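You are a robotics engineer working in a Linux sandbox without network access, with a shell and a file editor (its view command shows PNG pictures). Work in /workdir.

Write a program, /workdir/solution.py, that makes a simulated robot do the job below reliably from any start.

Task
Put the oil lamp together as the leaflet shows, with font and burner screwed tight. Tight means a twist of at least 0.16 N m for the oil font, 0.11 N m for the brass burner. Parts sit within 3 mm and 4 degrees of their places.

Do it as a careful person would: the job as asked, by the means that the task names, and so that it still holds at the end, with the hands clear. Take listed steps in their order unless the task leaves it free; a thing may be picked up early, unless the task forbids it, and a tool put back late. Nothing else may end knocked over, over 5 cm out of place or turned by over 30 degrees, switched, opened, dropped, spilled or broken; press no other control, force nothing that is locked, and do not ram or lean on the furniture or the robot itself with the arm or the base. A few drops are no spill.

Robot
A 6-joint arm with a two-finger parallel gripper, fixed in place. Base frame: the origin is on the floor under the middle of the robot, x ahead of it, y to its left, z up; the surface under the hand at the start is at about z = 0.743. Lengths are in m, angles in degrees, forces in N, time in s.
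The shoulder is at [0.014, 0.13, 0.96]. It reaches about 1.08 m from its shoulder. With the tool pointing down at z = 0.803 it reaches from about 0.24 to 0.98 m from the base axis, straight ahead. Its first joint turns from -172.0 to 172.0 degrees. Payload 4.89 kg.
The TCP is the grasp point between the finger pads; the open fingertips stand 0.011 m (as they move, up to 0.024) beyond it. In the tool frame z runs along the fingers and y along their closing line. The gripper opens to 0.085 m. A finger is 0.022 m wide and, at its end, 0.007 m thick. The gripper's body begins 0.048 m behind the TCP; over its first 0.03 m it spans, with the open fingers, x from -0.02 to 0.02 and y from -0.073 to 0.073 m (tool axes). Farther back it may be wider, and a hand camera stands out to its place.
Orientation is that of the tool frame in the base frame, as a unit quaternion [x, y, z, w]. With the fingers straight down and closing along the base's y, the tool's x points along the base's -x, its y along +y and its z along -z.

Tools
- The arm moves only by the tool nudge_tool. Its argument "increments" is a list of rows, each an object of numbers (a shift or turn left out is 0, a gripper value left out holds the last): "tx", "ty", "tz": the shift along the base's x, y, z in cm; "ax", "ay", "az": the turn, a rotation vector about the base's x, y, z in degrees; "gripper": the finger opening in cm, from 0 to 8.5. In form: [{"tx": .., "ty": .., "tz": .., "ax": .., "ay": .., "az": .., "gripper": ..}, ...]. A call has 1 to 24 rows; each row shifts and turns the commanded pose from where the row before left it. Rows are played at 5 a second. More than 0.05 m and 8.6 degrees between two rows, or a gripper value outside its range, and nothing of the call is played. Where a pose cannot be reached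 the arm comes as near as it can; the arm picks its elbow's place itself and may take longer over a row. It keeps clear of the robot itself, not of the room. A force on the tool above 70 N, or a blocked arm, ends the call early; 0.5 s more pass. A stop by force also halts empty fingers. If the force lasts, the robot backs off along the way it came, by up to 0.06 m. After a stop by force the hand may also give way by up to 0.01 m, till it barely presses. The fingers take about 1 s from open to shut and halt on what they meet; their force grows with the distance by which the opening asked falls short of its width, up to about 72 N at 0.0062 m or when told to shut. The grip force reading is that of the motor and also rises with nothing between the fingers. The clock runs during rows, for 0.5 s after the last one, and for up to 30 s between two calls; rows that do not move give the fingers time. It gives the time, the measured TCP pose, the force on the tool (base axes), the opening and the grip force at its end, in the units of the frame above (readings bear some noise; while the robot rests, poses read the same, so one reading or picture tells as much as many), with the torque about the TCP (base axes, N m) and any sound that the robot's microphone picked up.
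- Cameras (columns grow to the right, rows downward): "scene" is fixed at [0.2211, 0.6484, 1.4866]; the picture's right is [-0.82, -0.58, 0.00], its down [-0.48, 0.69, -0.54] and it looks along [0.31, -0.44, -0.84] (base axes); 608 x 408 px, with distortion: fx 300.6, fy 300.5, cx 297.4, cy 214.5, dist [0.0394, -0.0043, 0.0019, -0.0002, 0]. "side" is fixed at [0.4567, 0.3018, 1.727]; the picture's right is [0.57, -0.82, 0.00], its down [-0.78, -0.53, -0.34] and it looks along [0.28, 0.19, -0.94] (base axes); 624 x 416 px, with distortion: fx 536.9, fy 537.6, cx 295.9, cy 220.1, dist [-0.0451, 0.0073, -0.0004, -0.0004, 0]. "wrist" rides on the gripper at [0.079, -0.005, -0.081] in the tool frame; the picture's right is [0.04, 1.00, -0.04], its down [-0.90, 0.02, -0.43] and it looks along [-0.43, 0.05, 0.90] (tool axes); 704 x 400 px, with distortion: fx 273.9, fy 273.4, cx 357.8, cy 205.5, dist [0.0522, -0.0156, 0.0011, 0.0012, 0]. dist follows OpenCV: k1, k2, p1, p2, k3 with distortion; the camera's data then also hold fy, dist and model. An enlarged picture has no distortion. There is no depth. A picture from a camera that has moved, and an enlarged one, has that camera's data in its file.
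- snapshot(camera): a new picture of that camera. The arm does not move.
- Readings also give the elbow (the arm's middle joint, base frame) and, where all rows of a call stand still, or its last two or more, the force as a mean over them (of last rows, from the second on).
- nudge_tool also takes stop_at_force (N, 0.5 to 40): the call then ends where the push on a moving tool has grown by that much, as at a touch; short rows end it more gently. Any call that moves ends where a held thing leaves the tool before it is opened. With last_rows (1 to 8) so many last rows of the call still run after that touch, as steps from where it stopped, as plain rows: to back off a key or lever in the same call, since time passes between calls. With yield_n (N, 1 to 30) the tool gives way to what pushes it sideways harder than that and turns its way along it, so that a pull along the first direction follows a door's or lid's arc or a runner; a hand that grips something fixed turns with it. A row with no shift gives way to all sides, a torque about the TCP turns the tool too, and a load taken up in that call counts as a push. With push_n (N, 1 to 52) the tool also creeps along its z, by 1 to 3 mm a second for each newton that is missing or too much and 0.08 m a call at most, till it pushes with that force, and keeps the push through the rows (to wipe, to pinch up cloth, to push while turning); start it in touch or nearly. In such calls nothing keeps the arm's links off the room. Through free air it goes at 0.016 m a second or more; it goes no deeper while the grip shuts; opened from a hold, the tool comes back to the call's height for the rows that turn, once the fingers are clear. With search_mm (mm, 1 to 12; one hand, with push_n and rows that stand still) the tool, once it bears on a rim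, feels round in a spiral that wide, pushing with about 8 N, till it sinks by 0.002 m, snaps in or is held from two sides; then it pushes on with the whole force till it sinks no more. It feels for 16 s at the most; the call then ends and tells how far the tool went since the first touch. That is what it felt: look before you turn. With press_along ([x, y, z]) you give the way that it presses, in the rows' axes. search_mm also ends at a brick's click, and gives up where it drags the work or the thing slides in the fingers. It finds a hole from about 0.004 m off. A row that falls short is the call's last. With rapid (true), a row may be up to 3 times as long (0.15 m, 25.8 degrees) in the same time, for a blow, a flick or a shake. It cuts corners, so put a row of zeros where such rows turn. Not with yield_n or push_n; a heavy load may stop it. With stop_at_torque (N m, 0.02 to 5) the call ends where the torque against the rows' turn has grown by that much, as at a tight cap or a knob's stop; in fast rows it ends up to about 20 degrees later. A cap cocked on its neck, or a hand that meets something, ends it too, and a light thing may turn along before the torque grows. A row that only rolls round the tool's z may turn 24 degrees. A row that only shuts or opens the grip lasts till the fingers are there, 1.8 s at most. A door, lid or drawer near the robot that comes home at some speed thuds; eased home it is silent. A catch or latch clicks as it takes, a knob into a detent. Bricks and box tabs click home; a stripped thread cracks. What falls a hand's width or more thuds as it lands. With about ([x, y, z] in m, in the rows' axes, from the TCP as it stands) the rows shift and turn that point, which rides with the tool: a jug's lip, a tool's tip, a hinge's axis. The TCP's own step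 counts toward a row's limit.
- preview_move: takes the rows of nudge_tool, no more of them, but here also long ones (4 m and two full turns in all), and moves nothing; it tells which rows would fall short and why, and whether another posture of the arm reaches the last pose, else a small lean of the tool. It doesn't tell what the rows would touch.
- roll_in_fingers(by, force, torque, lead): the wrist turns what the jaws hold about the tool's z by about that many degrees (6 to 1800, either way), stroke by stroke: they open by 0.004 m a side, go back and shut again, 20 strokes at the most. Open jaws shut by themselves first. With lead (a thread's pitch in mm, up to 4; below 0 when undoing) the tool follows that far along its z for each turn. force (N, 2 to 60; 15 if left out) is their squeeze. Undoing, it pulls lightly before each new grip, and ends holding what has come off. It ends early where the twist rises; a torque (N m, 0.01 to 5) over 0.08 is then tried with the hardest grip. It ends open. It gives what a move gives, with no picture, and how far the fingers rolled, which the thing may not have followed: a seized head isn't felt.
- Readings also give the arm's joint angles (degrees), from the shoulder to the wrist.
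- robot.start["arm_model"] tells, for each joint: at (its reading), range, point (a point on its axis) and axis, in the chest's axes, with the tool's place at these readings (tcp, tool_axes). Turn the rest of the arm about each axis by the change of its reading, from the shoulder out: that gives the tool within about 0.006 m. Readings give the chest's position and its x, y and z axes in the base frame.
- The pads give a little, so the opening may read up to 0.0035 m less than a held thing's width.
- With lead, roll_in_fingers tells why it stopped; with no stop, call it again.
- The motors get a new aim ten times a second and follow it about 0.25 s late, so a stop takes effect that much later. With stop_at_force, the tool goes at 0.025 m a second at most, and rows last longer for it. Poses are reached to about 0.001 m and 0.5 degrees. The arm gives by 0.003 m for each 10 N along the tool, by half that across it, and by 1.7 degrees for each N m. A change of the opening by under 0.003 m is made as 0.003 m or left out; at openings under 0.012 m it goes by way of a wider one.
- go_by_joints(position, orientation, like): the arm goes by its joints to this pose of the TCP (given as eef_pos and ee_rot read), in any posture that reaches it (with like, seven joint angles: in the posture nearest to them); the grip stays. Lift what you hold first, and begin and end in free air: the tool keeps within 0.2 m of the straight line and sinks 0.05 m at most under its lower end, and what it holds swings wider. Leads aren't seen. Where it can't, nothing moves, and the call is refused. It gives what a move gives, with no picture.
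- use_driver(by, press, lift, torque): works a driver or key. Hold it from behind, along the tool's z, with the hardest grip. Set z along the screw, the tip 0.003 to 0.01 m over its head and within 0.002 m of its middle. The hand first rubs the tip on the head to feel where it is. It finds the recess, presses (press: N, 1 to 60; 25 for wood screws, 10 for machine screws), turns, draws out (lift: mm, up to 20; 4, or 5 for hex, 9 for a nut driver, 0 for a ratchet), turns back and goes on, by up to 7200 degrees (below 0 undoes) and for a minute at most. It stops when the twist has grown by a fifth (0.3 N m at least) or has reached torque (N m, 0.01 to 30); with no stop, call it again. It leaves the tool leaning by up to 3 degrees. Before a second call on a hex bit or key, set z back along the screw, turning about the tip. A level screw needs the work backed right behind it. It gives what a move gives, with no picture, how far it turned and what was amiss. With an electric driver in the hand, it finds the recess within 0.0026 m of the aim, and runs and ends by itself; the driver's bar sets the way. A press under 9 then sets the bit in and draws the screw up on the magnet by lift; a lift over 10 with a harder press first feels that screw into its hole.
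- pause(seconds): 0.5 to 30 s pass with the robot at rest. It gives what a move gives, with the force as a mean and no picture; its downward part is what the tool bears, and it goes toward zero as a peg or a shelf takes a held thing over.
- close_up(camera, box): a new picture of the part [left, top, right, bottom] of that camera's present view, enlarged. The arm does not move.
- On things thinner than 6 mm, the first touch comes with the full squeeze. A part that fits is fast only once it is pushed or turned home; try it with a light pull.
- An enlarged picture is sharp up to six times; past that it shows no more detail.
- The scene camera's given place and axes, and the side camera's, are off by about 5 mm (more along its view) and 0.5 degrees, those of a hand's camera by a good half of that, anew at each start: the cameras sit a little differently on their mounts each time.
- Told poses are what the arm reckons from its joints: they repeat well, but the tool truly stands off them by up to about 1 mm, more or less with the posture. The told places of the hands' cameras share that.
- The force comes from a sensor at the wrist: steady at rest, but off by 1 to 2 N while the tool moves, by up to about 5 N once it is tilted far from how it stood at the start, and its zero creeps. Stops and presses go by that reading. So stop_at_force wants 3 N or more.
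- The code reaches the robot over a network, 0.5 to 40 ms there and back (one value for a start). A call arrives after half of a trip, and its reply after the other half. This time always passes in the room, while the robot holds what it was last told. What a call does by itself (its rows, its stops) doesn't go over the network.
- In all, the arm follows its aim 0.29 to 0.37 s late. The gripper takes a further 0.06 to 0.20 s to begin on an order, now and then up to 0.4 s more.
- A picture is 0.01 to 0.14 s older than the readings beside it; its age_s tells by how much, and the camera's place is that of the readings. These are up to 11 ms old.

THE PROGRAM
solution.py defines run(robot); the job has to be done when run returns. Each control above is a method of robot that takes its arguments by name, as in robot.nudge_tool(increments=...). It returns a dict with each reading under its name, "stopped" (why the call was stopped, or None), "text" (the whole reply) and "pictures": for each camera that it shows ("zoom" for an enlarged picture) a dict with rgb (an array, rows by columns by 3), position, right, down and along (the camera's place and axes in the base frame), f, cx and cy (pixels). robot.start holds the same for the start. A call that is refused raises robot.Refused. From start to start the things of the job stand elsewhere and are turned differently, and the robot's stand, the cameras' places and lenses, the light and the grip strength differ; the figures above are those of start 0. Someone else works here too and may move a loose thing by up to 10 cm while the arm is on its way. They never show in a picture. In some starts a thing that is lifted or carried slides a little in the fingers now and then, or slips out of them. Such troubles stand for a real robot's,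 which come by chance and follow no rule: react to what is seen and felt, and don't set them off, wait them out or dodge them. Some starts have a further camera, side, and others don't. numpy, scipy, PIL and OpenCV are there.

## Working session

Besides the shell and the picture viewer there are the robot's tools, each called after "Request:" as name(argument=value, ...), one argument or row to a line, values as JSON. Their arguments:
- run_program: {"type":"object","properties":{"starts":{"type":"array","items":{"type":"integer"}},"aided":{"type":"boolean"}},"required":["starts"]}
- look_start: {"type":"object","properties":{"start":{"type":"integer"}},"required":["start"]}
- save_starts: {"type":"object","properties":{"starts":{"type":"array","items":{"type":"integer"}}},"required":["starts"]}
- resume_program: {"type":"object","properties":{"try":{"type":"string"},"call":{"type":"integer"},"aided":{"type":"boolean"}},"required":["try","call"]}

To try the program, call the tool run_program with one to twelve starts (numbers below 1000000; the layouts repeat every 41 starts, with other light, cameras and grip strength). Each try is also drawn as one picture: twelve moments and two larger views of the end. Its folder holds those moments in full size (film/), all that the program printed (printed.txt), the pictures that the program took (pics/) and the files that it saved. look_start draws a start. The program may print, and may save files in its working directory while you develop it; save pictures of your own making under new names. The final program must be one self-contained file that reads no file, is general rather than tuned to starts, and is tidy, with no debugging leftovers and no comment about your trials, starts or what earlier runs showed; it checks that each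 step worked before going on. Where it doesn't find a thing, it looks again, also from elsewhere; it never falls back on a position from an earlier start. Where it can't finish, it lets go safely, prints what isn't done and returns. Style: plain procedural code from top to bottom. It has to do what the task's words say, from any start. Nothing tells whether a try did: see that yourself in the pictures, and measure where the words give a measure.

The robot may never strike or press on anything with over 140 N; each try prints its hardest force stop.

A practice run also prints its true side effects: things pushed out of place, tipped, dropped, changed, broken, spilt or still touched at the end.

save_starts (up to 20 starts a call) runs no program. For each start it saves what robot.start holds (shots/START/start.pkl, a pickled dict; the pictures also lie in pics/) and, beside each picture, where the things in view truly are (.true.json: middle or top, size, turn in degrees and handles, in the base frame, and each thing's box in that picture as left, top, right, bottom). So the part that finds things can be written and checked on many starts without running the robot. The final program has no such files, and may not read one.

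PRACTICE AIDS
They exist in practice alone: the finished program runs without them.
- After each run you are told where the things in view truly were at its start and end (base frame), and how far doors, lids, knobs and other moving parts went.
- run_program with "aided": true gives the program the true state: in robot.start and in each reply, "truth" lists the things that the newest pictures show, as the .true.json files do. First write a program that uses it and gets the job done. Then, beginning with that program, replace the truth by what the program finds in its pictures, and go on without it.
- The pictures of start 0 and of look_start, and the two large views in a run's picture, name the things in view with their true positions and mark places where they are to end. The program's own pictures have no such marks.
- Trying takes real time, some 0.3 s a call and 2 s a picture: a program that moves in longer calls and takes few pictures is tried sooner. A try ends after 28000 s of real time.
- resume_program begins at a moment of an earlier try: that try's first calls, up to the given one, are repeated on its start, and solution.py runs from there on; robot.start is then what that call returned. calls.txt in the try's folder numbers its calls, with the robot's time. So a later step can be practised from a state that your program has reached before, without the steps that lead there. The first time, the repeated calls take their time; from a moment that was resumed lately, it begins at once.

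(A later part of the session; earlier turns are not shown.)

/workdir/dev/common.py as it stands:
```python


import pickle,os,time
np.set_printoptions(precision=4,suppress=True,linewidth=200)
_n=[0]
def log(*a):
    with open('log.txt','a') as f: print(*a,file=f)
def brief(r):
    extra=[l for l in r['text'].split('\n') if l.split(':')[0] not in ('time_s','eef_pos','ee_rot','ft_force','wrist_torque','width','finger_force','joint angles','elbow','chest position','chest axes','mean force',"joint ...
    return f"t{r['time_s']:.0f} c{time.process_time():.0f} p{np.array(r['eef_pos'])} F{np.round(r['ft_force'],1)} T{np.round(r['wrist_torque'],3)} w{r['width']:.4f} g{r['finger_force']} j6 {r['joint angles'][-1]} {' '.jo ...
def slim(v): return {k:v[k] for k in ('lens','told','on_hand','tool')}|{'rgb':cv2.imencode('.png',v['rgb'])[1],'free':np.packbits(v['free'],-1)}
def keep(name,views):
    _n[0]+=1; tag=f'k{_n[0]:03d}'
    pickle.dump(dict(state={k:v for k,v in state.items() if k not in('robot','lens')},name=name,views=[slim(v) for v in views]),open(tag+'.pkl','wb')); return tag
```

```bash
cd /workdir; wc -l src/*; cat src/a_head*; cat dev/final.py; cat dev/mk.sh
```

```text
   89 src/a_head.py
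  210 src/b_geom.py
   89 src/c_arm.py
   82 src/d_cam.py
  114 src/e_fit.py
  239 src/f_find.py
  101 src/g_move.py
  134 src/h_look.py
  120 src/i_plan.py
  258 src/j_work.py
 1436 total
"""Put the oil lamp together: foot, font, burner, flame dome, chimney, shade.

Every part is a solid of revolution. Its pose is found by laying its outline over the edges in
pictures from the wrist camera. Grasps and paths are checked against the same shapes.
Poses are 4 x 4 matrices in the base frame, in metres; a part's origin is the middle of its underside.
"""
import contextlib
import itertools
from functools import lru_cache

import cv2
import numpy as np
from scipy.spatial.transform import Rotation

MM = 0.001
UP = np.array([0.0, 0.0, 1.0])
TOLD_TABLE_HEIGHT = 0.743
BOARD_THICKNESS = 0.008
BOARD_RIM = 0.006
FELT_SIZE = np.array([0.488, 0.248])
LEAFLET_WIDTH = 0.44
LEAFLET_HEIGHT = 0.28
HALF_PAD = 0.011
ARM_RADIUS = 0.05
ROLL_LIMIT = 168
OVER_LOOSE_PARTS = 0.14  # height over the board that clears every loose part
STAND_OFF = 0.045  # length of the straight way into a grasp and out of it
LIFT = 0.035  # how far a part is raised before it is carried
HOVER = 0.005  # how far over the board a part may be let go
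RELEASE = 0.009  # how far the fingers open to let go
SHUT = 0.0003  # opening below which the fingers hold nothing
SHORTFALL = 0.002  # how far over its place a part may touch down
LEVEL = 1.5  # how many degrees the foot may lean

# Half sections (radius, height) in mm at full size: out along the underside, up the outside, down the inside.
SECTIONS = {
    "foot": [(0, 0), (57.9, 0), (57.9, 8.2), (56, 10), (50, 10), (48.5, 15.2), (45, 17), (30, 20), (18, 26),
             (20.1, 29), (16.3, 32.2), (18.1, 37), (4.6, 37), (4.6, 48.8), (0, 48.8)],
    "font": [(0, 12), (5, 12), (5, 0), (18, 0), (18, 12), (31, 18), (40.2, 27.4), (43, 36), (40.4, 45.2), (31, 51.3),
             (18.9, 55), (18.9, 66.6), (13, 66.6), (13, 51.4), (38, 36), (16, 15), (0, 15)],
    "burner": [(0, 0), (5, 0), (5, 22), (10.5, 22), (12.3, 24), (12.3, 30.2), (18, 30.2), (18, 34), (23, 42.5),
               (33.2, 42.5), (33.2, 45.6), (27.5, 45.6), (27.5, 49.5), (23.9, 49.5), (23.9, 61.4), (22.9, 61.4),
               (22.9, 45.6), (12.8, 45.6), (12.8, 50.4), (0, 53)],
    "dome": [(13.8, 0), (16.5, 0), (16.5, 12.5), (14.7, 19), (10.6, 23.5), (8.7, 23.5), (12.1, 18.7), (13.8, 12)],
    "chimney": [(19.1, 0), (21.6, 0), (21.6, 17), (24.7, 29), (26, 40), (24.8, 52.4), (20.1, 70.5), (18.2, 90),
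                (18.1, 126), (15.5, 126), (15.8, 90), (17.7, 70.5), (22.2, 52), (23.7, 40), (22.1, 28.5), (19.1, 16.5)],
    "shade": [(28.5, 0), (31.7, 0), (31.7, 8.6), (40, 15.9), (46.1, 29.7), (46.4, 40.7), (44.8, 51.8), (43.3, 61.4),
              (45.9, 70.2), (51.3, 76.6), (48, 76.6), (42.6, 69.7), (40.1, 61), (41.5, 52), (43.2, 40.7),
              (42.9, 30), (36.8, 16), (28.5, 8.2)],
    "knob": [(18, 31), (39.5, 31), (39.5, 41.5), (18, 41.5)],
    "cup": [(12.7, 0), (21.2, 0), (21.2, 33), (12.7, 33)],
    "post": [(0, 0), (17, 0), (17, 4), (8.6, 16.3), (0, 16.3)],
    "pin": [(0, 0), (5, 0), (5, 10), (0, 10)],
}
# The wooden rests that are built into the board, in mm from its middle.
RESTS = {"cup": (-60, -136, 0), "post": (70, -131, 0), "pin": (-60, 150, 0)}
# How far from an outline its edge is sought, in mm, round by round of a fit.
FINE_REACHES = (6, 4, 2.5, 1.5, 1.5, 1, 1, 0.7, 0.7)
ORDER = ["foot", "font", "burner", "dome", "chimney", "shade"]
# How far a loose part may lean, with the ways that it lies most safely first.
RESTING_TILTS = {"foot": [0], "shade": [0, 180, 83, 50], "font": [0, 51, 132, 180], "burner": [55, 120, 180, 37, 0],
                 "dome": [0, 92, 180, 20], "chimney": [0, 95, 180]}
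# The share of a part's outline that must lie on edges in close-ups for the part to count as found.
LEAST_SHARE = {"foot": 0.25, "font": 0.45, "burner": 0.4, "dome": 0.5, "chimney": 0.22, "shade": 0.37}
# Bands to grip a part across: radius and height of the band's edge in mm, and the side of that edge the pads are on.
BANDS = {
    "foot": [(20.1, 27, 1)],
    "font": [(18.9, 56.5, 1), (18, 10.5, -1)],
    "burner": [(26.3, 51, 1), (12.3, 29, -1)],
    "dome": [(16.5, 6, 1), (16.5, 2.5, 1), (16.5, 15, -1)],
    "chimney": [(18.3, 96, 1), (26, 27, 1), (21.6, 16, -1)],
    "shade": [(31.7, 7.5, -1)],
}
# What each part goes on, and heights over that in mm: where it sits, where it is let go and where it begins to enter.
SEATS = {"font": ("foot", 37, 40.8, 49), "burner": ("font", 36.2, 40, 67), "dome": ("burner", 45.3, 60, 63),
         "chimney": ("burner", 45.3, 45.3, 69), "shade": ("burner", 45.3, 45.3, 172)}
# How far over its seat a part may be, in mm, before it is screwed down and in the end.
ON_THREAD, SEATED = 7.5, 1.8
SCREWED = ["font", "burner"]
# The twist in N m at which a part counts as tight: what the task asks, and a margin for the sensor.
TIGHT_TWIST = 0.26
MOST_STOPOVERS = 3
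ATTEMPTS = 10

state = {}


class Mishap(Exception):
    """A step did not go as planned."""
import glob,re,ast,collections
s=''.join(open(f).read() for f in sorted(glob.glob('/workdir/src/[a-z]_*.py')))
s=s.replace('    if least < wanted:\n        log("  TIGHT ROUTE", least, wanted)\n','')
s=re.sub(r'^ *log\(.*\n','',s,flags=re.M)
t=ast.parse(s)
open('/workdir/solution.py','w').write(s)
names=collections.Counter(n.id for n in ast.walk(t) if isinstance(n,ast.Name) and isinstance(n.ctx,ast.Load))
for n in t.body:
    for d in ([n.name] if isinstance(n,(ast.FunctionDef,ast.ClassDef)) else [x.id for g in getattr(n,'targets',[]) for x in ast.walk(g) if isinstance(x,ast.Name)]):
        if not names[d] and d!='run': print('unused',d)
    if isinstance(n,ast.FunctionDef):
        st={x.id for x in ast.walk(n) if isinstance(x,ast.Name) and isinstance(x.ctx,ast.Store)}|{a.arg for a in n.args.args}; ld={x.id for x in ast.walk(n) if isinstance(x,ast.Name) and isinstance(x.ctx,ast.Load)}
        if st-ld-{'_'}: print('unused local',n.name,st-ld-{'_'})
for w in 'log','keep','brief','open','pickle':
    if names[w]: print('LEFT',w)
for i,l in enumerate(s.split('\n')):
    if len(l)>120: print(i+1,len(l),l)
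print(len(s.split('\n')),'lines')
cd /workdir && cat src/[a-z]_*.py dev/common.py > solution.py && python3 -c "import solution"
```

```bash
cd /workdir; sed -n 85,150p runs/033_start99861/log.txt | cut -c1-260
```

```text
    3 {} t299 c147 p[0.4882 0.4762 0.8753] F[-0.8  0.6 -2.5] T[-0.08 -0.12  0.  ] w0.0347 g87.6 j6 -1.1 
    3 {} t301 c147 p[0.4889 0.4757 0.8757] F[-0.9  0.1 -2.5] T[-0.01 -0.14  0.  ] w0.0347 g87.8 j6 -1.1 
    2 {'stop_at_force': 5} t302 c147 p[0.4881 0.4766 0.8671] F[-0.3 -0.4 -2.7] T[ 0.07 -0.05 -0.01] w0.0347 g88.1 j6 -0.9 
    24 {'stop_at_force': 5} t304 c147 p[0.4884 0.4759 0.8558] F[-0.6 -0.7 -3. ] T[ 0.02 -0.13  0.  ] w0.0347 g87.8 j6 -1.0 stopped in row 11: the force on the tool changed by as much as was asked; the commanded pose now lies on the row's line, as far along as 
down font 0 0.0014 [0.0002 0.    ]
  rise font 0.0 0.0491
    2 {} t306 c147 p[0.4888 0.4763 0.8562] F[-1.2  0.   0.1] T[ 0.01 -0.17  0.01] w0.0439 g0.2 j6 -1.0 
    8 {} t308 c147 p[0.4886 0.4766 0.9011] F[-0.7  0.2 -0.4] T[-0.02 -0.11  0.  ] w0.0439 g0.0 j6 -0.9 
    8 {} t310 c147 p[0.4784 0.4758 0.9315] F[-1.3  0.3 -0.6] T[-0.03 -0.19 -0.01] w0.0439 g0.2 j6 34.5 
    10 {} t313 c147 p[0.5061 0.4971 0.9286] F[-0.3  0.2 -0.1] T[-0.02 -0.06  0.  ] w0.0439 g0.1 j6 -12.5 
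    11 {} t316 c147 p[0.49   0.4402 0.9274] F[ 0.7  1.  -1.7] T[-0.01  0.12  0.01] w0.0439 g0.0 j6 -70.2 
locate font 0.64 [0.4887 0.4757 0.8106] tilt 0.2 moved 0.0004 3 k017
over seat font [-0.3 -0.1] 5.3 0.2
    2 {} t326 c156 p[0.49   0.4403 0.9273] F[ 0.8  1.1 -1.8] T[-0.02  0.12  0.01] w0.0493 g0.0 j6 -70.1 
    18 {} t330 c156 p[0.4884 0.4769 0.9008] F[-0.4  0.7  0.1] T[-0.09 -0.07 -0.01] w0.0493 g0.1 j6 -160.0 
    11 {'stop_at_force': 8} t333 c156 p[0.4887 0.4753 0.8555] F[-0.8  0.4  0.3] T[-0.05 -0.11  0.  ] w0.0493 g0.1 j6 -160.1 
    2 {} t334 c156 p[0.4887 0.4755 0.8556] F[-0.7  0.2  0.7] T[ 0.02 -0.1  -0.01] w0.0354 g87.2 j6 -160.1 
    24 {'push_n': 4, 'stop_at_torque': 0.1} t340 c156 p[0.4886 0.4758 0.8542] F[-0.8  0.3  5.2] T[-0.08 -0.03  0.02] w0.0354 g87.8 j6 140.3 
    2 {} t342 c156 p[0.4886 0.4758 0.8543] F[-0.3  0.6 -0.1] T[-0.08 -0.05  0.  ] w0.0496 g0.5 j6 140.5 
    18 {} t346 c156 p[0.4884 0.4756 0.8562] F[-0.8 -0.1 -0.3] T[ 0.02 -0.11 -0.01] w0.0496 g0.0 j6 -160.3 
    3 {} t347 c156 p[0.4885 0.4755 0.8562] F[-0.6 -0.2 -0.3] T[ 0.04 -0.09 -0.01] w0.0496 g0.0 j6 -160.0 
    3 {} t348 c156 p[0.4885 0.4757 0.8553] F[-1.2  0.2 -0.1] T[-0.02 -0.17 -0.02] w0.0496 g0.1 j6 -159.8 
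    3 {} t350 c156 p[0.4886 0.4757 0.8552] F[-1.4  0.2 -0.3] T[-0.02 -0.21 -0.02] w0.0496 g0.0 j6 -160.0 
    2 {} t351 c156 p[0.4887 0.4755 0.8554] F[-3.1 -2.4  0.7] T[-0.03 -0.19 -0.01] w0.0354 g88.1 j6 -160.0 
    24 {'push_n': 4, 'stop_at_torque': 0.1} t357 c156 p[0.4888 0.476  0.8543] F[-2.9  1.6  2.2] T[-0.05 -0.07  0.01] w0.0354 g88.0 j6 140.0 
    2 {} t358 c156 p[0.4888 0.476  0.8531] F[-1.1  0.6  0.6] T[-0.08 -0.14 -0.01] w0.0496 g0.1 j6 140.0 
    18 {} t362 c156 p[0.4889 0.4759 0.856 ] F[-0.9  0.3 -0.1] T[-0.04 -0.13 -0.01] w0.0496 g0.1 j6 -160.4 
    2 {} t364 c156 p[0.4889 0.4758 0.8561] F[-0.9  0.   0.2] T[ 0.01 -0.15 -0.01] w0.0354 g87.6 j6 -160.5 
    24 {'push_n': 4, 'stop_at_torque': 0.1} t370 c156 p[0.4889 0.4761 0.8548] F[-0.9  0.   3.3] T[ 0.01 -0.11  0.01] w0.0354 g87.8 j6 139.8 
    2 {} t371 c156 p[0.4889 0.4761 0.854 ] F[-0.7 -0.3  0.2] T[ 0.05 -0.1   0.  ] w0.0493 g0.2 j6 139.9 
    18 {} t375 c156 p[0.489  0.4757 0.8565] F[-0.6  0.2 -0.3] T[-0.02 -0.09 -0.01] w0.0493 g0.1 j6 -160.1 
    3 {} t376 c156 p[0.4891 0.4756 0.8556] F[-0.7 -0.4  0.6] T[ 0.06 -0.11 -0.01] w0.0493 g0.0 j6 -160.0 
    3 {} t378 c156 p[0.4891 0.4756 0.8556] F[-0.3 -0.2  0.3] T[ 0.03 -0.06 -0.01] w0.0493 g0.0 j6 -160.0 
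    2 {} t380 c156 p[0.4884 0.4756 0.8558] F[-0.3  0.1  0.9] T[-0.05 -0.1  -0.02] w0.0354 g87.5 j6 -159.9 
    24 {'push_n': 4, 'stop_at_torque': 0.1} t385 c156 p[0.4888 0.4754 0.8547] F[-0.5  0.4  1.1] T[-0.01 -0.13 -0.15] w0.0354 g87.6 j6 127.4 stopped in row 24: the torque grew by the amount asked; the commanded pose is now the measured one
    2 {} t386 c156 p[0.4888 0.4754 0.8547] F[-0.8  0.   0.1] T[ 0.01 -0.13 -0.01] w0.0493 g0.2 j6 127.3 
    18 {} t391 c156 p[0.4888 0.4756 0.8573] F[-0.6  0.   0. ] T[ 0.   -0.09 -0.01] w0.0493 g0.1 j6 -160.2 
    3 {} t392 c156 p[0.4886 0.4755 0.8565] F[0.1 0.  0.9] T[0.01 0.02 0.  ] w0.0493 g0.0 j6 -160.4 
    3 {} t393 c156 p[0.4887 0.4758 0.8552] F[ 0.1 -0.1  0.1] T[ 0.03  0.01 -0.01] w0.0493 g0.1 j6 -159.8 
    3 {} t394 c156 p[0.4885 0.4756 0.8565] F[-0.7 -0.4 -1. ] T[ 0.06 -0.11 -0.01] w0.0493 g0.0 j6 -159.7 
    2 {} t396 c156 p[0.4884 0.476  0.8566] F[-0.6  0.8 -0.2] T[-0.08 -0.09 -0.05] w0.0347 g87.9 j6 -159.6 
    3 {'push_n': 4.0} t397 c156 p[0.4884 0.476  0.8566] F[-1.2 -0.5  4.4] T[ 0.02 -0.06  0.14] w0.0347 g87.4 j6 -158.3 
    3 {'push_n': 4.3} t399 c156 p[0.4884 0.476  0.8566] F[-1.  -0.6  4.5] T[ 0.04 -0.03  0.15] w0.0347 g87.7 j6 -157.1 
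    3 {'push_n': 4.6} t399 c156 p[0.4896 0.4765 0.8598] F[-0.4  0.2  0.1] T[-0.02 -0.07  0.  ] w0.0000 g69.4 j6 -156.9 stops so far: 1, the hardest at 87 N stopped in row 2: the force on the tool passed its limit at 87 N (the readings are from after the stop);
MISHAP the move was stopped in row 2: the force on the tool passed its limit at 87 N (the readings are from after the stop) k018
    5 {} t401 c156 p[0.4895 0.4768 0.8601] F[-1.1 -0.1  0.4] T[ 0.02 -0.15 -0.01] w0.0000 g69.2 j6 -156.8 stops so far: 1, the hardest at 87 N
    2 {} t402 c156 p[0.4895 0.4768 0.8603] F[-0.7  0.   0.9] T[ 0.   -0.07  0.  ] w0.0099 g0.0 j6 -156.8 stops so far: 1, the hardest at 87 N
    8 {} t405 c156 p[0.4883 0.4773 0.905 ] F[-0.2  1.  -0.6] T[-0.14 -0.02 -0.02] w0.0099 g0.0 j6 -156.7 stops so far: 1, the hardest at 87 N
    24 {} t410 c156 p[0.4651 0.4747 0.91  ] F[-0.6  0.3 -0.4] T[-0.03 -0.11 -0.02] w0.0099 g0.0 j6 13.2 stops so far: 1, the hardest at 87 N
    5 {} t412 c156 p[0.4625 0.475  0.9101] F[-2.   0.7 -1.1] T[-0.09 -0.33 -0.04] w0.0099 g0.0 j6 35.2 stops so far: 1, the hardest at 87 N
    10 {} t414 c156 p[0.5023 0.4915 0.9114] F[-1.2 -0.7  0.3] T[ 0.1  -0.19 -0.02] w0.0099 g0.2 j6 -12.8 stops so far: 1, the hardest at 87 N
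    11 {} t417 c156 p[0.4918 0.3998 0.924 ] F[ 0.3  0.2 -1.6] T[ 0.09  0.06 -0.03] w0.0099 g0.1 j6 -74.3 stops so far: 1, the hardest at 87 N
locate foot 0.45 [0.4893 0.4761 0.7633] tilt 0.8 moved 0.0005 3 k019
    16 {} t437 c172 p[0.4779 0.4753 0.9312] F[-2.2 -0.4 -0.5] T[ 0.08 -0.32  0.  ] w0.0099 g0.1 j6 34.6 stops so far: 1, the hardest at 87 N
    10 {} t440 c172 p[0.507  0.4965 0.9291] F[-0.5 -0.5  0.3] T[ 0.07 -0.09 -0.01] w0.0099 g0.0 j6 -12.6 stops so far: 1, the hardest at 87 N
    11 {} t442 c172 p[0.4897 0.4399 0.9266] F[ 0.7  0.1 -1.2] T[0.06 0.09 0.01] w0.0099 g0.1 j6 -69.9 stops so far: 1, the hardest at 87 N
locate font 0.71 [0.4892 0.4761 0.8061] tilt 0.2 moved 0.0046 3 k020
    17 {} t454 c179 p[0.4868 0.3546 0.9165] F[-1.8  0.2  0.2] T[-0.03 -0.24  0.  ] w0.0099 g0.0 j6 34.3 stops so far: 1, the hardest at 87 N
    10 {} t456 c179 p[0.5284 0.3632 0.9174] F[ 0.3 -0.2  0. ] T[ 0.02  0.04 -0.02] w0.0099 g0.2 j6 -14.2 stops so far: 1, the hardest at 87 N
    11 {} t459 c179 p[0.5034 0.2751 0.93  ] F[ 0.5  0.4 -1.4] T[0.05 0.07 0.  ] w0.0099 g0.0 j6 -79.4 stops so far: 1, the hardest at 87 N
locate burner 0.6 [0.5131 0.3506 0.7698] tilt 0.8 moved 0.0007 3 k021
    17 {} t472 c188 p[0.5464 0.4381 0.9251] F[-1.6  0.5 -0.7] T[-0.06 -0.25 -0.02] w0.0099 g0.0 j6 36.7 stops so far: 1, the hardest at 87 N
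    10 {} t475 c188 p[0.5973 0.4431 0.9295] F[-0.6 -0.4  0. ] T[ 0.05 -0.08 -0.03] w0.0099 g0.1 j6 -12.1 stops so far: 1, the hardest at 87 N
    11 {} t478 c188 p[0.5796 0.3569 0.9127] F[-0.6  1.  -1.8] T[-0.02 -0.07 -0.07] w0.0099 g0.1 j6 -72.1 stops so far: 1, the hardest at 87 N
locate dome 0.78 [0.5873 0.4336 0.7518] tilt 0.2 moved 0.0008 3 k022
    17 {} t486 c192 p[0.7735 0.5335 0.9281] F[-1.9  1.  -0.3] T[-0.15 -0.28 -0.04] w0.0099 g0.0 j6 38.5 stops so far: 1, the hardest at 87 N
```

```bash
cd /workdir; cat src/g_move.py src/i_plan.py src/j_work.py
```

```text
# ---------------------------------------------------------------- moving

def off_board(points):
    local = abs(apply(inverse(state["board"]), points)[..., 1::-1])
    return np.max(local - (FELT_SIZE / 2 + BOARD_RIM) * state["scale"], -1)


def part_distance(name, pose, points):
    local, shapes = to_part(pose, points), [name, "knob"] if name == "burner" else [name]
    return np.min([section_distance(shape, local) for shape in shapes], 0) * MM * state["scale"]


def free_space(points, skip=None):
    """How far each point is from the table, the board, the leaflet and all things but the one to skip."""
    edge, half_width = state["leaflet"]
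    behind, sideways, height = apply(inverse(edge), points).T
    leaflet = np.max([height * 0.5 - behind * 0.87, abs(sideways) - half_width, height - LEAFLET_HEIGHT], 0)
    return np.min([height, np.maximum(height - BOARD_THICKNESS, off_board(points)), leaflet - 0.01]
                  + [part_distance(*thing, points) for thing in other_things(skip)], 0)


def clearance(tool, width, skip=None, spare=0.008):
    """How far hand and arm stay from everything at this pose; below zero also where it is out of reach."""
    arm = arm_points(tool, spare)
    if arm is None or abs(roll_of(tool)) > ROLL_LIMIT:
        return -1.0
    room = free_space(np.vstack([arm, apply(tool, hand_points(round(width / MM)))]), skip)
    return min(room[:len(arm)].min() - ARM_RADIUS, room[len(arm):].min())


def within_reach(tool):
    """The nearest pose, toward the robot or away from it, that the arm reaches with ease."""
    out = heading(bearing(tool[:3, 3] - state["shoulder"]))
    nearby = (shifted(tool, out * step) for step in sorted(np.arange(-40, 40) * 0.01, key=abs))
    return next((pose for pose in nearby if arm_points(pose, 0.012) is not None), tool)


def nudge(rows, **options):
    """Play rows. Any stop but a touch that was being felt for is a mishap."""
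    reply = note(state["robot"].nudge_tool(increments=rows, **options))
    log("   ", len(rows), options, brief(reply))
    if reply["stopped"] and "asked" not in reply["stopped"] and "search_mm" not in options:
        raise Mishap(f"the move was {reply['stopped'].split(';')[0]}")
    return reply


def play(poses, rest=0, **options):
    """Go through the tool poses, then stand still for so many rows. Tells whether a touch stopped it."""
    chain = [state["tool"], *poses] + poses[-1:] * rest
    rows = [row(a, b) for a, b in zip(chain, chain[1:])]
    return any(nudge(rows[first:first + 24], **options)["stopped"] for first in range(0, len(rows), 24))


def slide(target, step=0.015, rest=2, **options):
    return play(between(state["tool"], target, step, 5.0), rest, **options)


def settle(target):
    """Go to a near pose as exactly as the arm can."""
    for _ in range(3):
        tool = state["tool"]
        if np.linalg.norm(tool[:3, 3] - target[:3, 3]) > 0.0006 or angle(tool[:3, 2], target[:3, 2]) > 0.3:
            slide(target)


def grip(width):
    return nudge([{"gripper": float(np.clip(width * 100, 0, 8.5))}, {}])


def route(target):
    """Tool poses to the target over the lowest clear arch, if need be with the hand upright on the way; or None."""
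    def room(tool):
        held = [free_space(part_points(name, tool @ pose)).min() for name, pose in state["held"].items()]
        return min([clearance(tool, state["width"], spare=0), *held])

    start, routes = state["tool"], []
    wanted = max(0.002, min(0.03, 0.8 * room(start), 0.8 * room(target)))
    for upright, height in itertools.product((False, True), max(start[2, 3], target[2, 3]) + np.arange(0, 0.3, 0.03)):
        tops = [within_reach(shifted(end, UP * (height - end[2, 3]))) if end[2, 3] < height else end
                for end in (start, target)]
        if upright:
            tops[1:1] = [within_reach(tool_pose(top[:3, 3], -UP, roll_of(top))) for top in tops]
        legs = [(a, b) for a, b in zip([start, *tops], [*tops, target]) if a is not b]
        routes.append((min(room(tool) for leg in legs for tool in between(*leg, 0.02, 10.0)), legs))
        if routes[-1][0] >= wanted:
            break
    least, legs = max(routes, key=lambda entry: entry[0])
    if least < wanted:
        log("  TIGHT ROUTE", least, wanted)
    if least < min(0, room(start)) - 0.002:
        return None
    return [tool for leg in legs for tool in between(*leg, 0.025 if state["held"] else 0.04)]


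def travel(target):
    poses = route(target)
    if poses is None:
        raise Mishap("there is no clear way for the arm")
    play(poses, 2)


# ---------------------------------------------------------------- choosing grasps

def holds(name):
    """Ways to hold a part, as (cost, the part's pose in the tool frame, width, opening on the way there)."""
    grasps = []
    if name == "shade":
        for flip, pitch in itertools.product((90, -90), (0, -20, 20, -40, 40)):
            pad = motion(np.array([45.9, 0, 70.5]) * MM * state["scale"], (0, 206, 0))
            grasps.append((abs(pitch) / 20 - 3, pad @ motion(turn=(0, 0, flip)) @ motion(turn=(0, pitch, 0)), 0.004))
    for (rank, (radius, edge, side)), pitch in itertools.product(enumerate(BANDS[name]), range(-180, 180, 10)):
        sine, cosine = np.sin(np.radians(pitch)), np.cos(np.radians(pitch))
        height = edge * MM * state["scale"] + side * HALF_PAD * (abs(sine) + abs(cosine))
        # The pads stay a little short on the dome, which is so slim that they would reach past it to the table.
        pad = motion((0.004 * sine * (name == "dome"), 0, height), (0, 180 + pitch, 0))
        if name != "dome" or rank > 0 or abs(pitch) <= 10:
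            grasps.append((rank + abs(pitch) / 50, pad, 2 * radius * MM * state["scale"]))
    found = []
    for cost, pad, width in grasps:
        in_hand = motion((0, 0, fingertip(width) - HALF_PAD)) @ inverse(pad)
        if min(part_distance(name, in_hand, hand_points(round(width / MM) + gap)).min() for gap in (5, 16)) > 0.0003:
            found += [(cost, in_hand, width, width + 0.016), (cost + 0.5, in_hand, width, width + 0.008)]
    return found


def failures_like(tool):
    """How many grasps from about this tool pose have failed."""
    return sum(np.linalg.norm((tool - other)[:3, 3]) < 0.02 and abs(tool - other).max() < 0.3
               for other in state["failed_grasps"])


def best_tool(name, pose, in_hand, width, opening, rise):
    """The best tool pose, with its cost, to take or leave a part at this pose and to raise it from there."""
    best = np.inf, None
    for turn in range(0, 360, 10):
        tool = pose @ motion(turn=(0, 0, turn)) @ inverse(in_hand)
        lean = angle(tool[:3, 2], -UP)
        cost = (lean / 70) ** 2 + abs(roll_of(tool)) / 400 - 0.3 * tool[:2, 2] @ unit(tool[:2, 3])
        if lean < 105 and cost < best[0] and clearance(tool, width, name) > 0:
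            way = [tool @ motion((0, 0, -back)) for back in np.linspace(0, STAND_OFF, 5)]
            way += [shifted(tool, UP * rise * share) for share in (0.3, 0.6, 1)]
            room = min(clearance(step, opening, name) for step in way)
            cost += max(0, 0.008 - room) / 0.008 + failures_like(tool)
            if room > 0.0015 and cost < best[0]:
                best = cost, tool
    return best


def picks(name, pose):
    """All ways to take a part that lies at this pose, as (cost, tool pose, hold), best first."""
    found = []
    for cost, *hold in holds(name):
        more, tool = best_tool(name, pose, *hold, LIFT)
        if tool is not None:
            found.append((cost + more, tool, hold))
    return sorted(found, key=lambda pick: pick[0])


def best_pick(name, choices, target, rise):
    """Of these ways to take a part, the best with which it can also be set down at the target, or None."""
    best = np.inf, None
    for cost, tool, (in_hand, width, opening) in choices:
        if cost - 0.3 < best[0]:
            cost += best_tool(name, target, in_hand, width, width + RELEASE, rise)[0]
            if cost < best[0]:
                best = cost, (tool, width, opening)
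    return best[1]


def board_spots(name):
    """Places on the board where a part has room to stand, the roomiest and handiest first."""
    spots = plane_grid(state["board"], (-0.12, 0.12), (-0.24, 0.24), 0.01).reshape(-1, 3)
    radius = max(SECTIONS[name])[0] * MM * state["scale"]
    column = spots + UP * np.arange(0.005, 0.12, 0.01)[:, None, None]
    room = np.min([part_distance(*thing, column).min(0) for thing in other_things(name)], 0) - radius
    inside = -off_board(spots) - radius
    merit = np.minimum(room, 0.04) + np.minimum(inside, 0.02) - 0.2 * abs(how_far_out(spots) - 0.62)
    return [spots[i] for i in np.argsort(-merit) if min(room[i], inside[i]) > 0.005]


def stopovers(name):
    """Poses just over the board from which a part can be lowered and left for a while, the safest first."""
    spots = []
    for spot in board_spots(name):
        if len(spots) < 5 and all(np.linalg.norm(spot - other) > 0.05 for other in spots):
            spots.append(spot)
    for lean, spot in itertools.product(RESTING_TILTS[name], spots):
        for azimuth in (135, 225, 180, 45, 315, 90, 270) if lean % 180 else (0,):
            pose = resting_pose(name, spot + UP * HOVER, lean, bearing(spot) + azimuth)
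            points = part_points(name, pose)
            room = min(part_distance(*thing, points).min() for thing in other_things(name))
            if room > 0.005 and off_board(points).max() < 0:
                yield pose


def best_stopover(name, choices, target, rise):
    """The first stopover of the shortest chain of grasps that leads to the target, and how to take the part there."""
    def works(hold, pose, height=LIFT):
        return best_tool(name, pose, *hold[1:], height)[1] is not None

    onward = [hold for hold in holds(name) if choices and works(hold, target, rise)]
    for _ in range(MOST_STOPOVERS):
        leading = []
        for stopover in stopovers(name):
            if any(works(hold, shifted(stopover, -UP * (HOVER + MM))) for hold in onward):
                pick = best_pick(name, choices, stopover, LIFT)
                if pick:
                    return stopover, pick
                leading.append(stopover)
        onward = [hold for hold in holds(name) if any(works(hold, stopover) for stopover in leading)]
    raise Mishap(f"the hand cannot get at the {name}")


def good_lamp_site(foot):
    """Whether the foot stands level, away from the board's edge, with room for the font and for the hand to turn."""
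    tools = [tool_pose(on_axis(foot, height), -UP, roll) for height in (118, 150, 215) for roll in range(-160, 161, 80)]
    return (tilt(foot) < LEVEL and abs(off_board(foot[:3, 3])) > 0.025
            and all(clearance(tool, 0.055, "foot", 0.02) > 0.005 for tool in tools)
            and free_space(part_points("font", frame(on_axis(foot, SEATS["font"][1]))), "foot").min() > 0.005)


# ---------------------------------------------------------------- handling parts

def take(name, tool, width, opening):
    """Pick a part up with the tool at this pose, if a last look shows that it has stayed where it was."""
    state["failed_grasps"].append(tool)  # it counts as failed till the fingers have the part
    grip(opening)
    travel(tool @ motion((0, 0, -STAND_OFF)))
    pose = glance(name, state["things"][name])
    if pose is None or apart(name, pose, state["things"][name]) > 0.003:
        raise Mishap(f"the {name} is not where it was")
    if slide(tool, 0.005, stop_at_force=8):
        raise Mishap(f"the hand touched something on its way to the {name}")
    settle(tool)
    grip(0)
    if not max(width - 0.006, SHUT) < state["width"] < width + 0.004:
        raise Mishap(f"the fingers did not close on the {name} as planned")
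    state["failed_grasps"].pop()
    state["held"] = {name: inverse(state["tool"]) @ state["things"].pop(name)}
    slide(shifted(state["tool"], UP * LIFT), 0.008)


def check_hold(name):
    """Measure how the part lies in the fingers now."""
    pose = glance(name, state["tool"] @ state["held"][name])
    if pose is None:
        raise Mishap(f"the {name} has shifted in the fingers")
    state["held"][name] = inverse(state["tool"]) @ pose


def holding_at(name, target):
    """The tool pose, nearest to the present one, at which the held part is at the target."""
    now = state["tool"] @ state["held"][name]
    return frame(target[:3, 3], target[:3, 2], now[:3, 0]) @ inverse(state["held"][name])


def let_go(name):
    """Rise till the fingers have room to open, if they bear on something; then open them a little and draw back."""
    def room(rise):
        tool = shifted(state["tool"], UP * rise)
        return min(clearance(tool, state["width"] + more, spare=0) for more in np.arange(0, RELEASE, MM))

    rise = next((rise for rise in np.arange(0, 0.012, 0.0005) if room(rise) > 0.001), 0)
    log("  rise", name, rise, round(room(0), 4))
    if rise:
        slide(shifted(state["tool"], UP * rise), 0.002)
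    state["things"][name] = state["tool"] @ state["held"].pop(name)
    grip(state["width"] + RELEASE)
    slide(state["tool"] @ motion((0, 0, -STAND_OFF)), 0.008)


def set_down(name, target, rise, slack):
    """Bring the held part over the target by rise, lower it till it touches down within slack of there, and let go."""
    def miss():
        return (state["tool"] @ state["held"][name] - target)[:3, 3]

    def lower_to(height, step):
        return slide(holding_at(name, shifted(target, UP * height)), step, 0, stop_at_force=5)

    check_hold(name)
    tool = best_tool(name, target, state["held"][name], state["width"], state["width"] + RELEASE, rise)[1]
    if tool is None:
        raise Mishap(f"the {name} cannot be set down as it is held")
    travel(shifted(tool, UP * rise))
    for _ in range(5):
        check_hold(name)
        settle(holding_at(name, shifted(target, UP * miss()[2])))
        if not (lower_to(min(miss()[2], 0.012), 0.005) or lower_to(-0.016, 0.0012)):
            raise Mishap(f"there is nothing under the {name}")
        if miss()[2] > slack:
            check_hold(name)
        log("down", name, _, "%.4f" % miss()[2], miss()[:2])
        if miss()[2] > slack and np.hypot(*miss()[:2]) < 0.002:
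            nudge([{}] * 5, push_n=6, search_mm=3, press_along=[0, 0, -1])
        if miss()[2] <= slack:
            return let_go(name)
        slide(shifted(state["tool"], UP * 0.005))
    raise Mishap(f"the {name} does not go down to its place")


def move_part(name, target, rise):
    """Take a part to the target. Where no one grasp does that, set it down handier first and take it anew."""
    for _ in range(MOST_STOPOVERS + 1):
        choices = picks(name, state["things"][name])
        pick = best_pick(name, choices, target, rise)
        log("plan", name, len(choices), pick and ("pitch %.0f lean %.0f roll %.0f" % (angle(pick[0][:3, 2], -state["things"][name][:3, 2]), angle(pick[0][:3, 2], -UP), roll_of(pick[0])), pick[1:]), keep("plan", []))
        if pick:
            take(name, *pick)
            return set_down(name, target, rise, SHORTFALL)
        stopover, pick = best_stopover(name, choices, target, rise)
        log("stage", name, round(tilt(stopover)), middle(name, stopover), round(bearing(stopover[:3, 2])))
        take(name, *pick)
        set_down(name, stopover, LIFT, 2 * SHORTFALL)
        if not locate(name):
            raise Mishap(f"the {name} did not stay where it was set down")
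    raise Mishap(f"no grasp takes the {name} to its place")


def screw_tight(name):
    """Turn a part that sits on its thread, stroke by stroke, till the wrist feels the twist that makes it tight."""
    radius, edge, _ = BANDS[name][0]
    width = 2 * radius * MM * state["scale"]
    start = tool_pose(on_axis(state["things"][name], edge + 0.5) + UP * fingertip(width), -UP, -160)
    grip(width + 0.014)
    travel(shifted(start, UP * STAND_OFF))
    if slide(start, 0.005, stop_at_force=8):
        raise Mishap(f"the hand touched something on its way to the {name}")
    snug = tight = False
    for _ in range(8):
        grip(0)
        if snug:
            # The push grows with each small turn, so that the foot does not turn along on the felt.
            tight = any(nudge([{"az": -1.5}, {}, {}], push_n=4 + 0.3 * step)["wrist_torque"][2] > TIGHT_TWIST
                        for step in range(60))
        snug = not tight and nudge([{"az": -12.5}] * 24, push_n=4, stop_at_torque=0.1)["stopped"]
        grip(width + 0.014)
        if tight:
            return slide(shifted(state["tool"], UP * STAND_OFF))
        nudge([{"tz": 0.3}] + [{"az": (roll_of(state["tool"]) + 160) / 16}] * 16 + [{}])
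        settle(start)
    raise Mishap(f"the {name} does not come tight")


# ---------------------------------------------------------------- the job

def over_seat(name):
    """How far a part is over or under its seat, in mm; infinite if it is aside of it or crooked."""
    pose = state["things"][name]
    *aside, height = to_part(seat_of(name), middle(name, pose)) - UP * extent(name)[0]
    log("over seat", name, np.round(aside, 1), "%.1f %.1f" % (height, tilt(pose)))
    return abs(height) if np.hypot(*aside) < 2.8 and tilt(pose) < 3.5 else np.inf


def site_foot():
    """Leave the foot where it is if the lamp can be built there, else set it at the nearest place where it can."""
    foot = state["things"]["foot"]
    if not good_lamp_site(foot):
        spots = sorted(board_spots("foot"), key=lambda spot: np.linalg.norm(spot - foot[:3, 3]))
        site = next((spot for spot in spots if good_lamp_site(frame(spot + heading(bearing(spot)) * 0.005))), None)
        if site is None:
            raise Mishap("there is no free place to build the lamp")
        move_part("foot", frame(site), LIFT)
        if not (locate("foot") and good_lamp_site(state["things"]["foot"])):
            raise Mishap("the foot does not stand well")


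def add_part(name):
    """Put a part on the lamp, screw it tight if it has a thread, and check that it sits right."""
    base, seat, release, entry = SEATS[name]
    things, size = state["things"], MM * state["scale"]
    if over_seat(name) > (ON_THREAD if name in SCREWED else SEATED):
        move_part(name, shifted(seat_of(name), UP * (release - seat) * size), (entry - release) * size + 0.014)
        if name == "dome":
            things[name] = seat_of(name)
        if not locate(name) or over_seat(name) > ON_THREAD:
            raise Mishap(f"the {name} did not stay on the {base}")
    if name in SCREWED:
        screw_tight(name)
        before = things[name]
        if not locate(name):
            raise Mishap(f"the {name} is not to be seen on the {base}")
        for lower in state["done"]:
            things[lower] = shifted(things[lower], (things[name] - before)[:3, 3] * [1, 1, 0])
    if over_seat(name) > SEATED:
        raise Mishap(f"the {name} does not sit right on the {base}")


def free_hand():
    """Set down on the board whatever is still held, open the fingers and draw the hand back."""
    nudge([{}] * 5)
    for name in list(state["held"]):
        if state["width"] > SHUT:
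            set_aside(name)
        else:
            del state["held"][name]
    grip(state["width"] + RELEASE)
    way_out = [state["tool"] @ motion((0, 0, -back)) for back in np.linspace(0, STAND_OFF, 5)]
    slide(max(way_out, key=lambda tool: min(clearance(tool, state["width"], spare=0), 0.03)), 0.008)


def set_aside(name):
    """Lower the held part at a free place, or else where it is, till it touches down, and let go."""
    for stopover in stopovers(name):
        tool = best_tool(name, stopover, state["held"][name], state["width"], state["width"] + RELEASE, LIFT)[1]
        if tool is not None and route(shifted(tool, UP * LIFT)):
            travel(shifted(tool, UP * LIFT))
            break
    slide(shifted(state["tool"], UP * (state["board"][2, 3] - state["tool"][2, 3])), 0.003, 0, stop_at_force=5)
    let_go(name)


def still_right(name):
    """Look whether a part of the lamp is still as it should be."""
    return locate(name) and (tilt(state["things"][name]) < LEVEL if name == "foot" else over_seat(name) < SEATED)


def find_lamp():
    """Find the half-built lamp again, by its foot."""
    things = state["things"]
    if not ("foot" in things and locate("foot")):
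        things.pop("foot", None)
        find("foot", survey())
    if not ("foot" in things and locate("foot")):
        raise Mishap("the lamp is nowhere to be seen")


def take_stock():
    """After a mishap, look again at the lamp and at every loose part, and forget what is gone."""
    things, done = state["things"], state["done"]
    if done and not ("foot" in things and still_right(done[-1])):
        find_lamp()
        while done and not still_right(done[-1]):
            if done[-1] in SCREWED:
                raise Mishap(f"the {done[-1]} is no longer as it was screwed on")
            done.pop()
    for name in ORDER[len(done):]:
        if name in things and not locate(name):
            del things[name]


def build_lamp(pictures):
    if "board" not in state:
        state["board"] = find_board(pictures)
        # Till the leaflet is seen, it counts as a wall all along the back of the board.
        state["leaflet"] = state["board"] @ motion((0.17, 0, -BOARD_THICKNESS)), 0.6
    else:
        free_hand()
        take_stock()
    if any(name not in state["things"] for name in ORDER):
        find_missing()
    for name in ORDER[len(state["done"]):]:
        if name not in state["things"]:
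            raise Mishap(f"the {name} is nowhere to be seen")
        if name == "foot":
            site_foot()
        else:
            add_part(name)
        state["done"].append(name)


def run(robot):
    state.clear()
    state.update(robot=robot, scale=1.0, mount_error=np.zeros(6), calibrated=False, things={}, held={}, done=[],
                 surveys=0, failed_grasps=[])
    read_arm(robot.start)
    for _ in range(ATTEMPTS):
        try:
            build_lamp(robot.start["pictures"])
            print("The lamp is put together.")
            return
        except (Mishap, robot.Refused) as mishap:
            print(f"Stopped, since {mishap}")
            log("MISHAP", mishap, keep("mishap", []))
    with contextlib.suppress(Mishap, robot.Refused):
        if "board" in state:
            free_hand()
    print("Not done:", ", ".join(ORDER[len(state["done"]):]))
```

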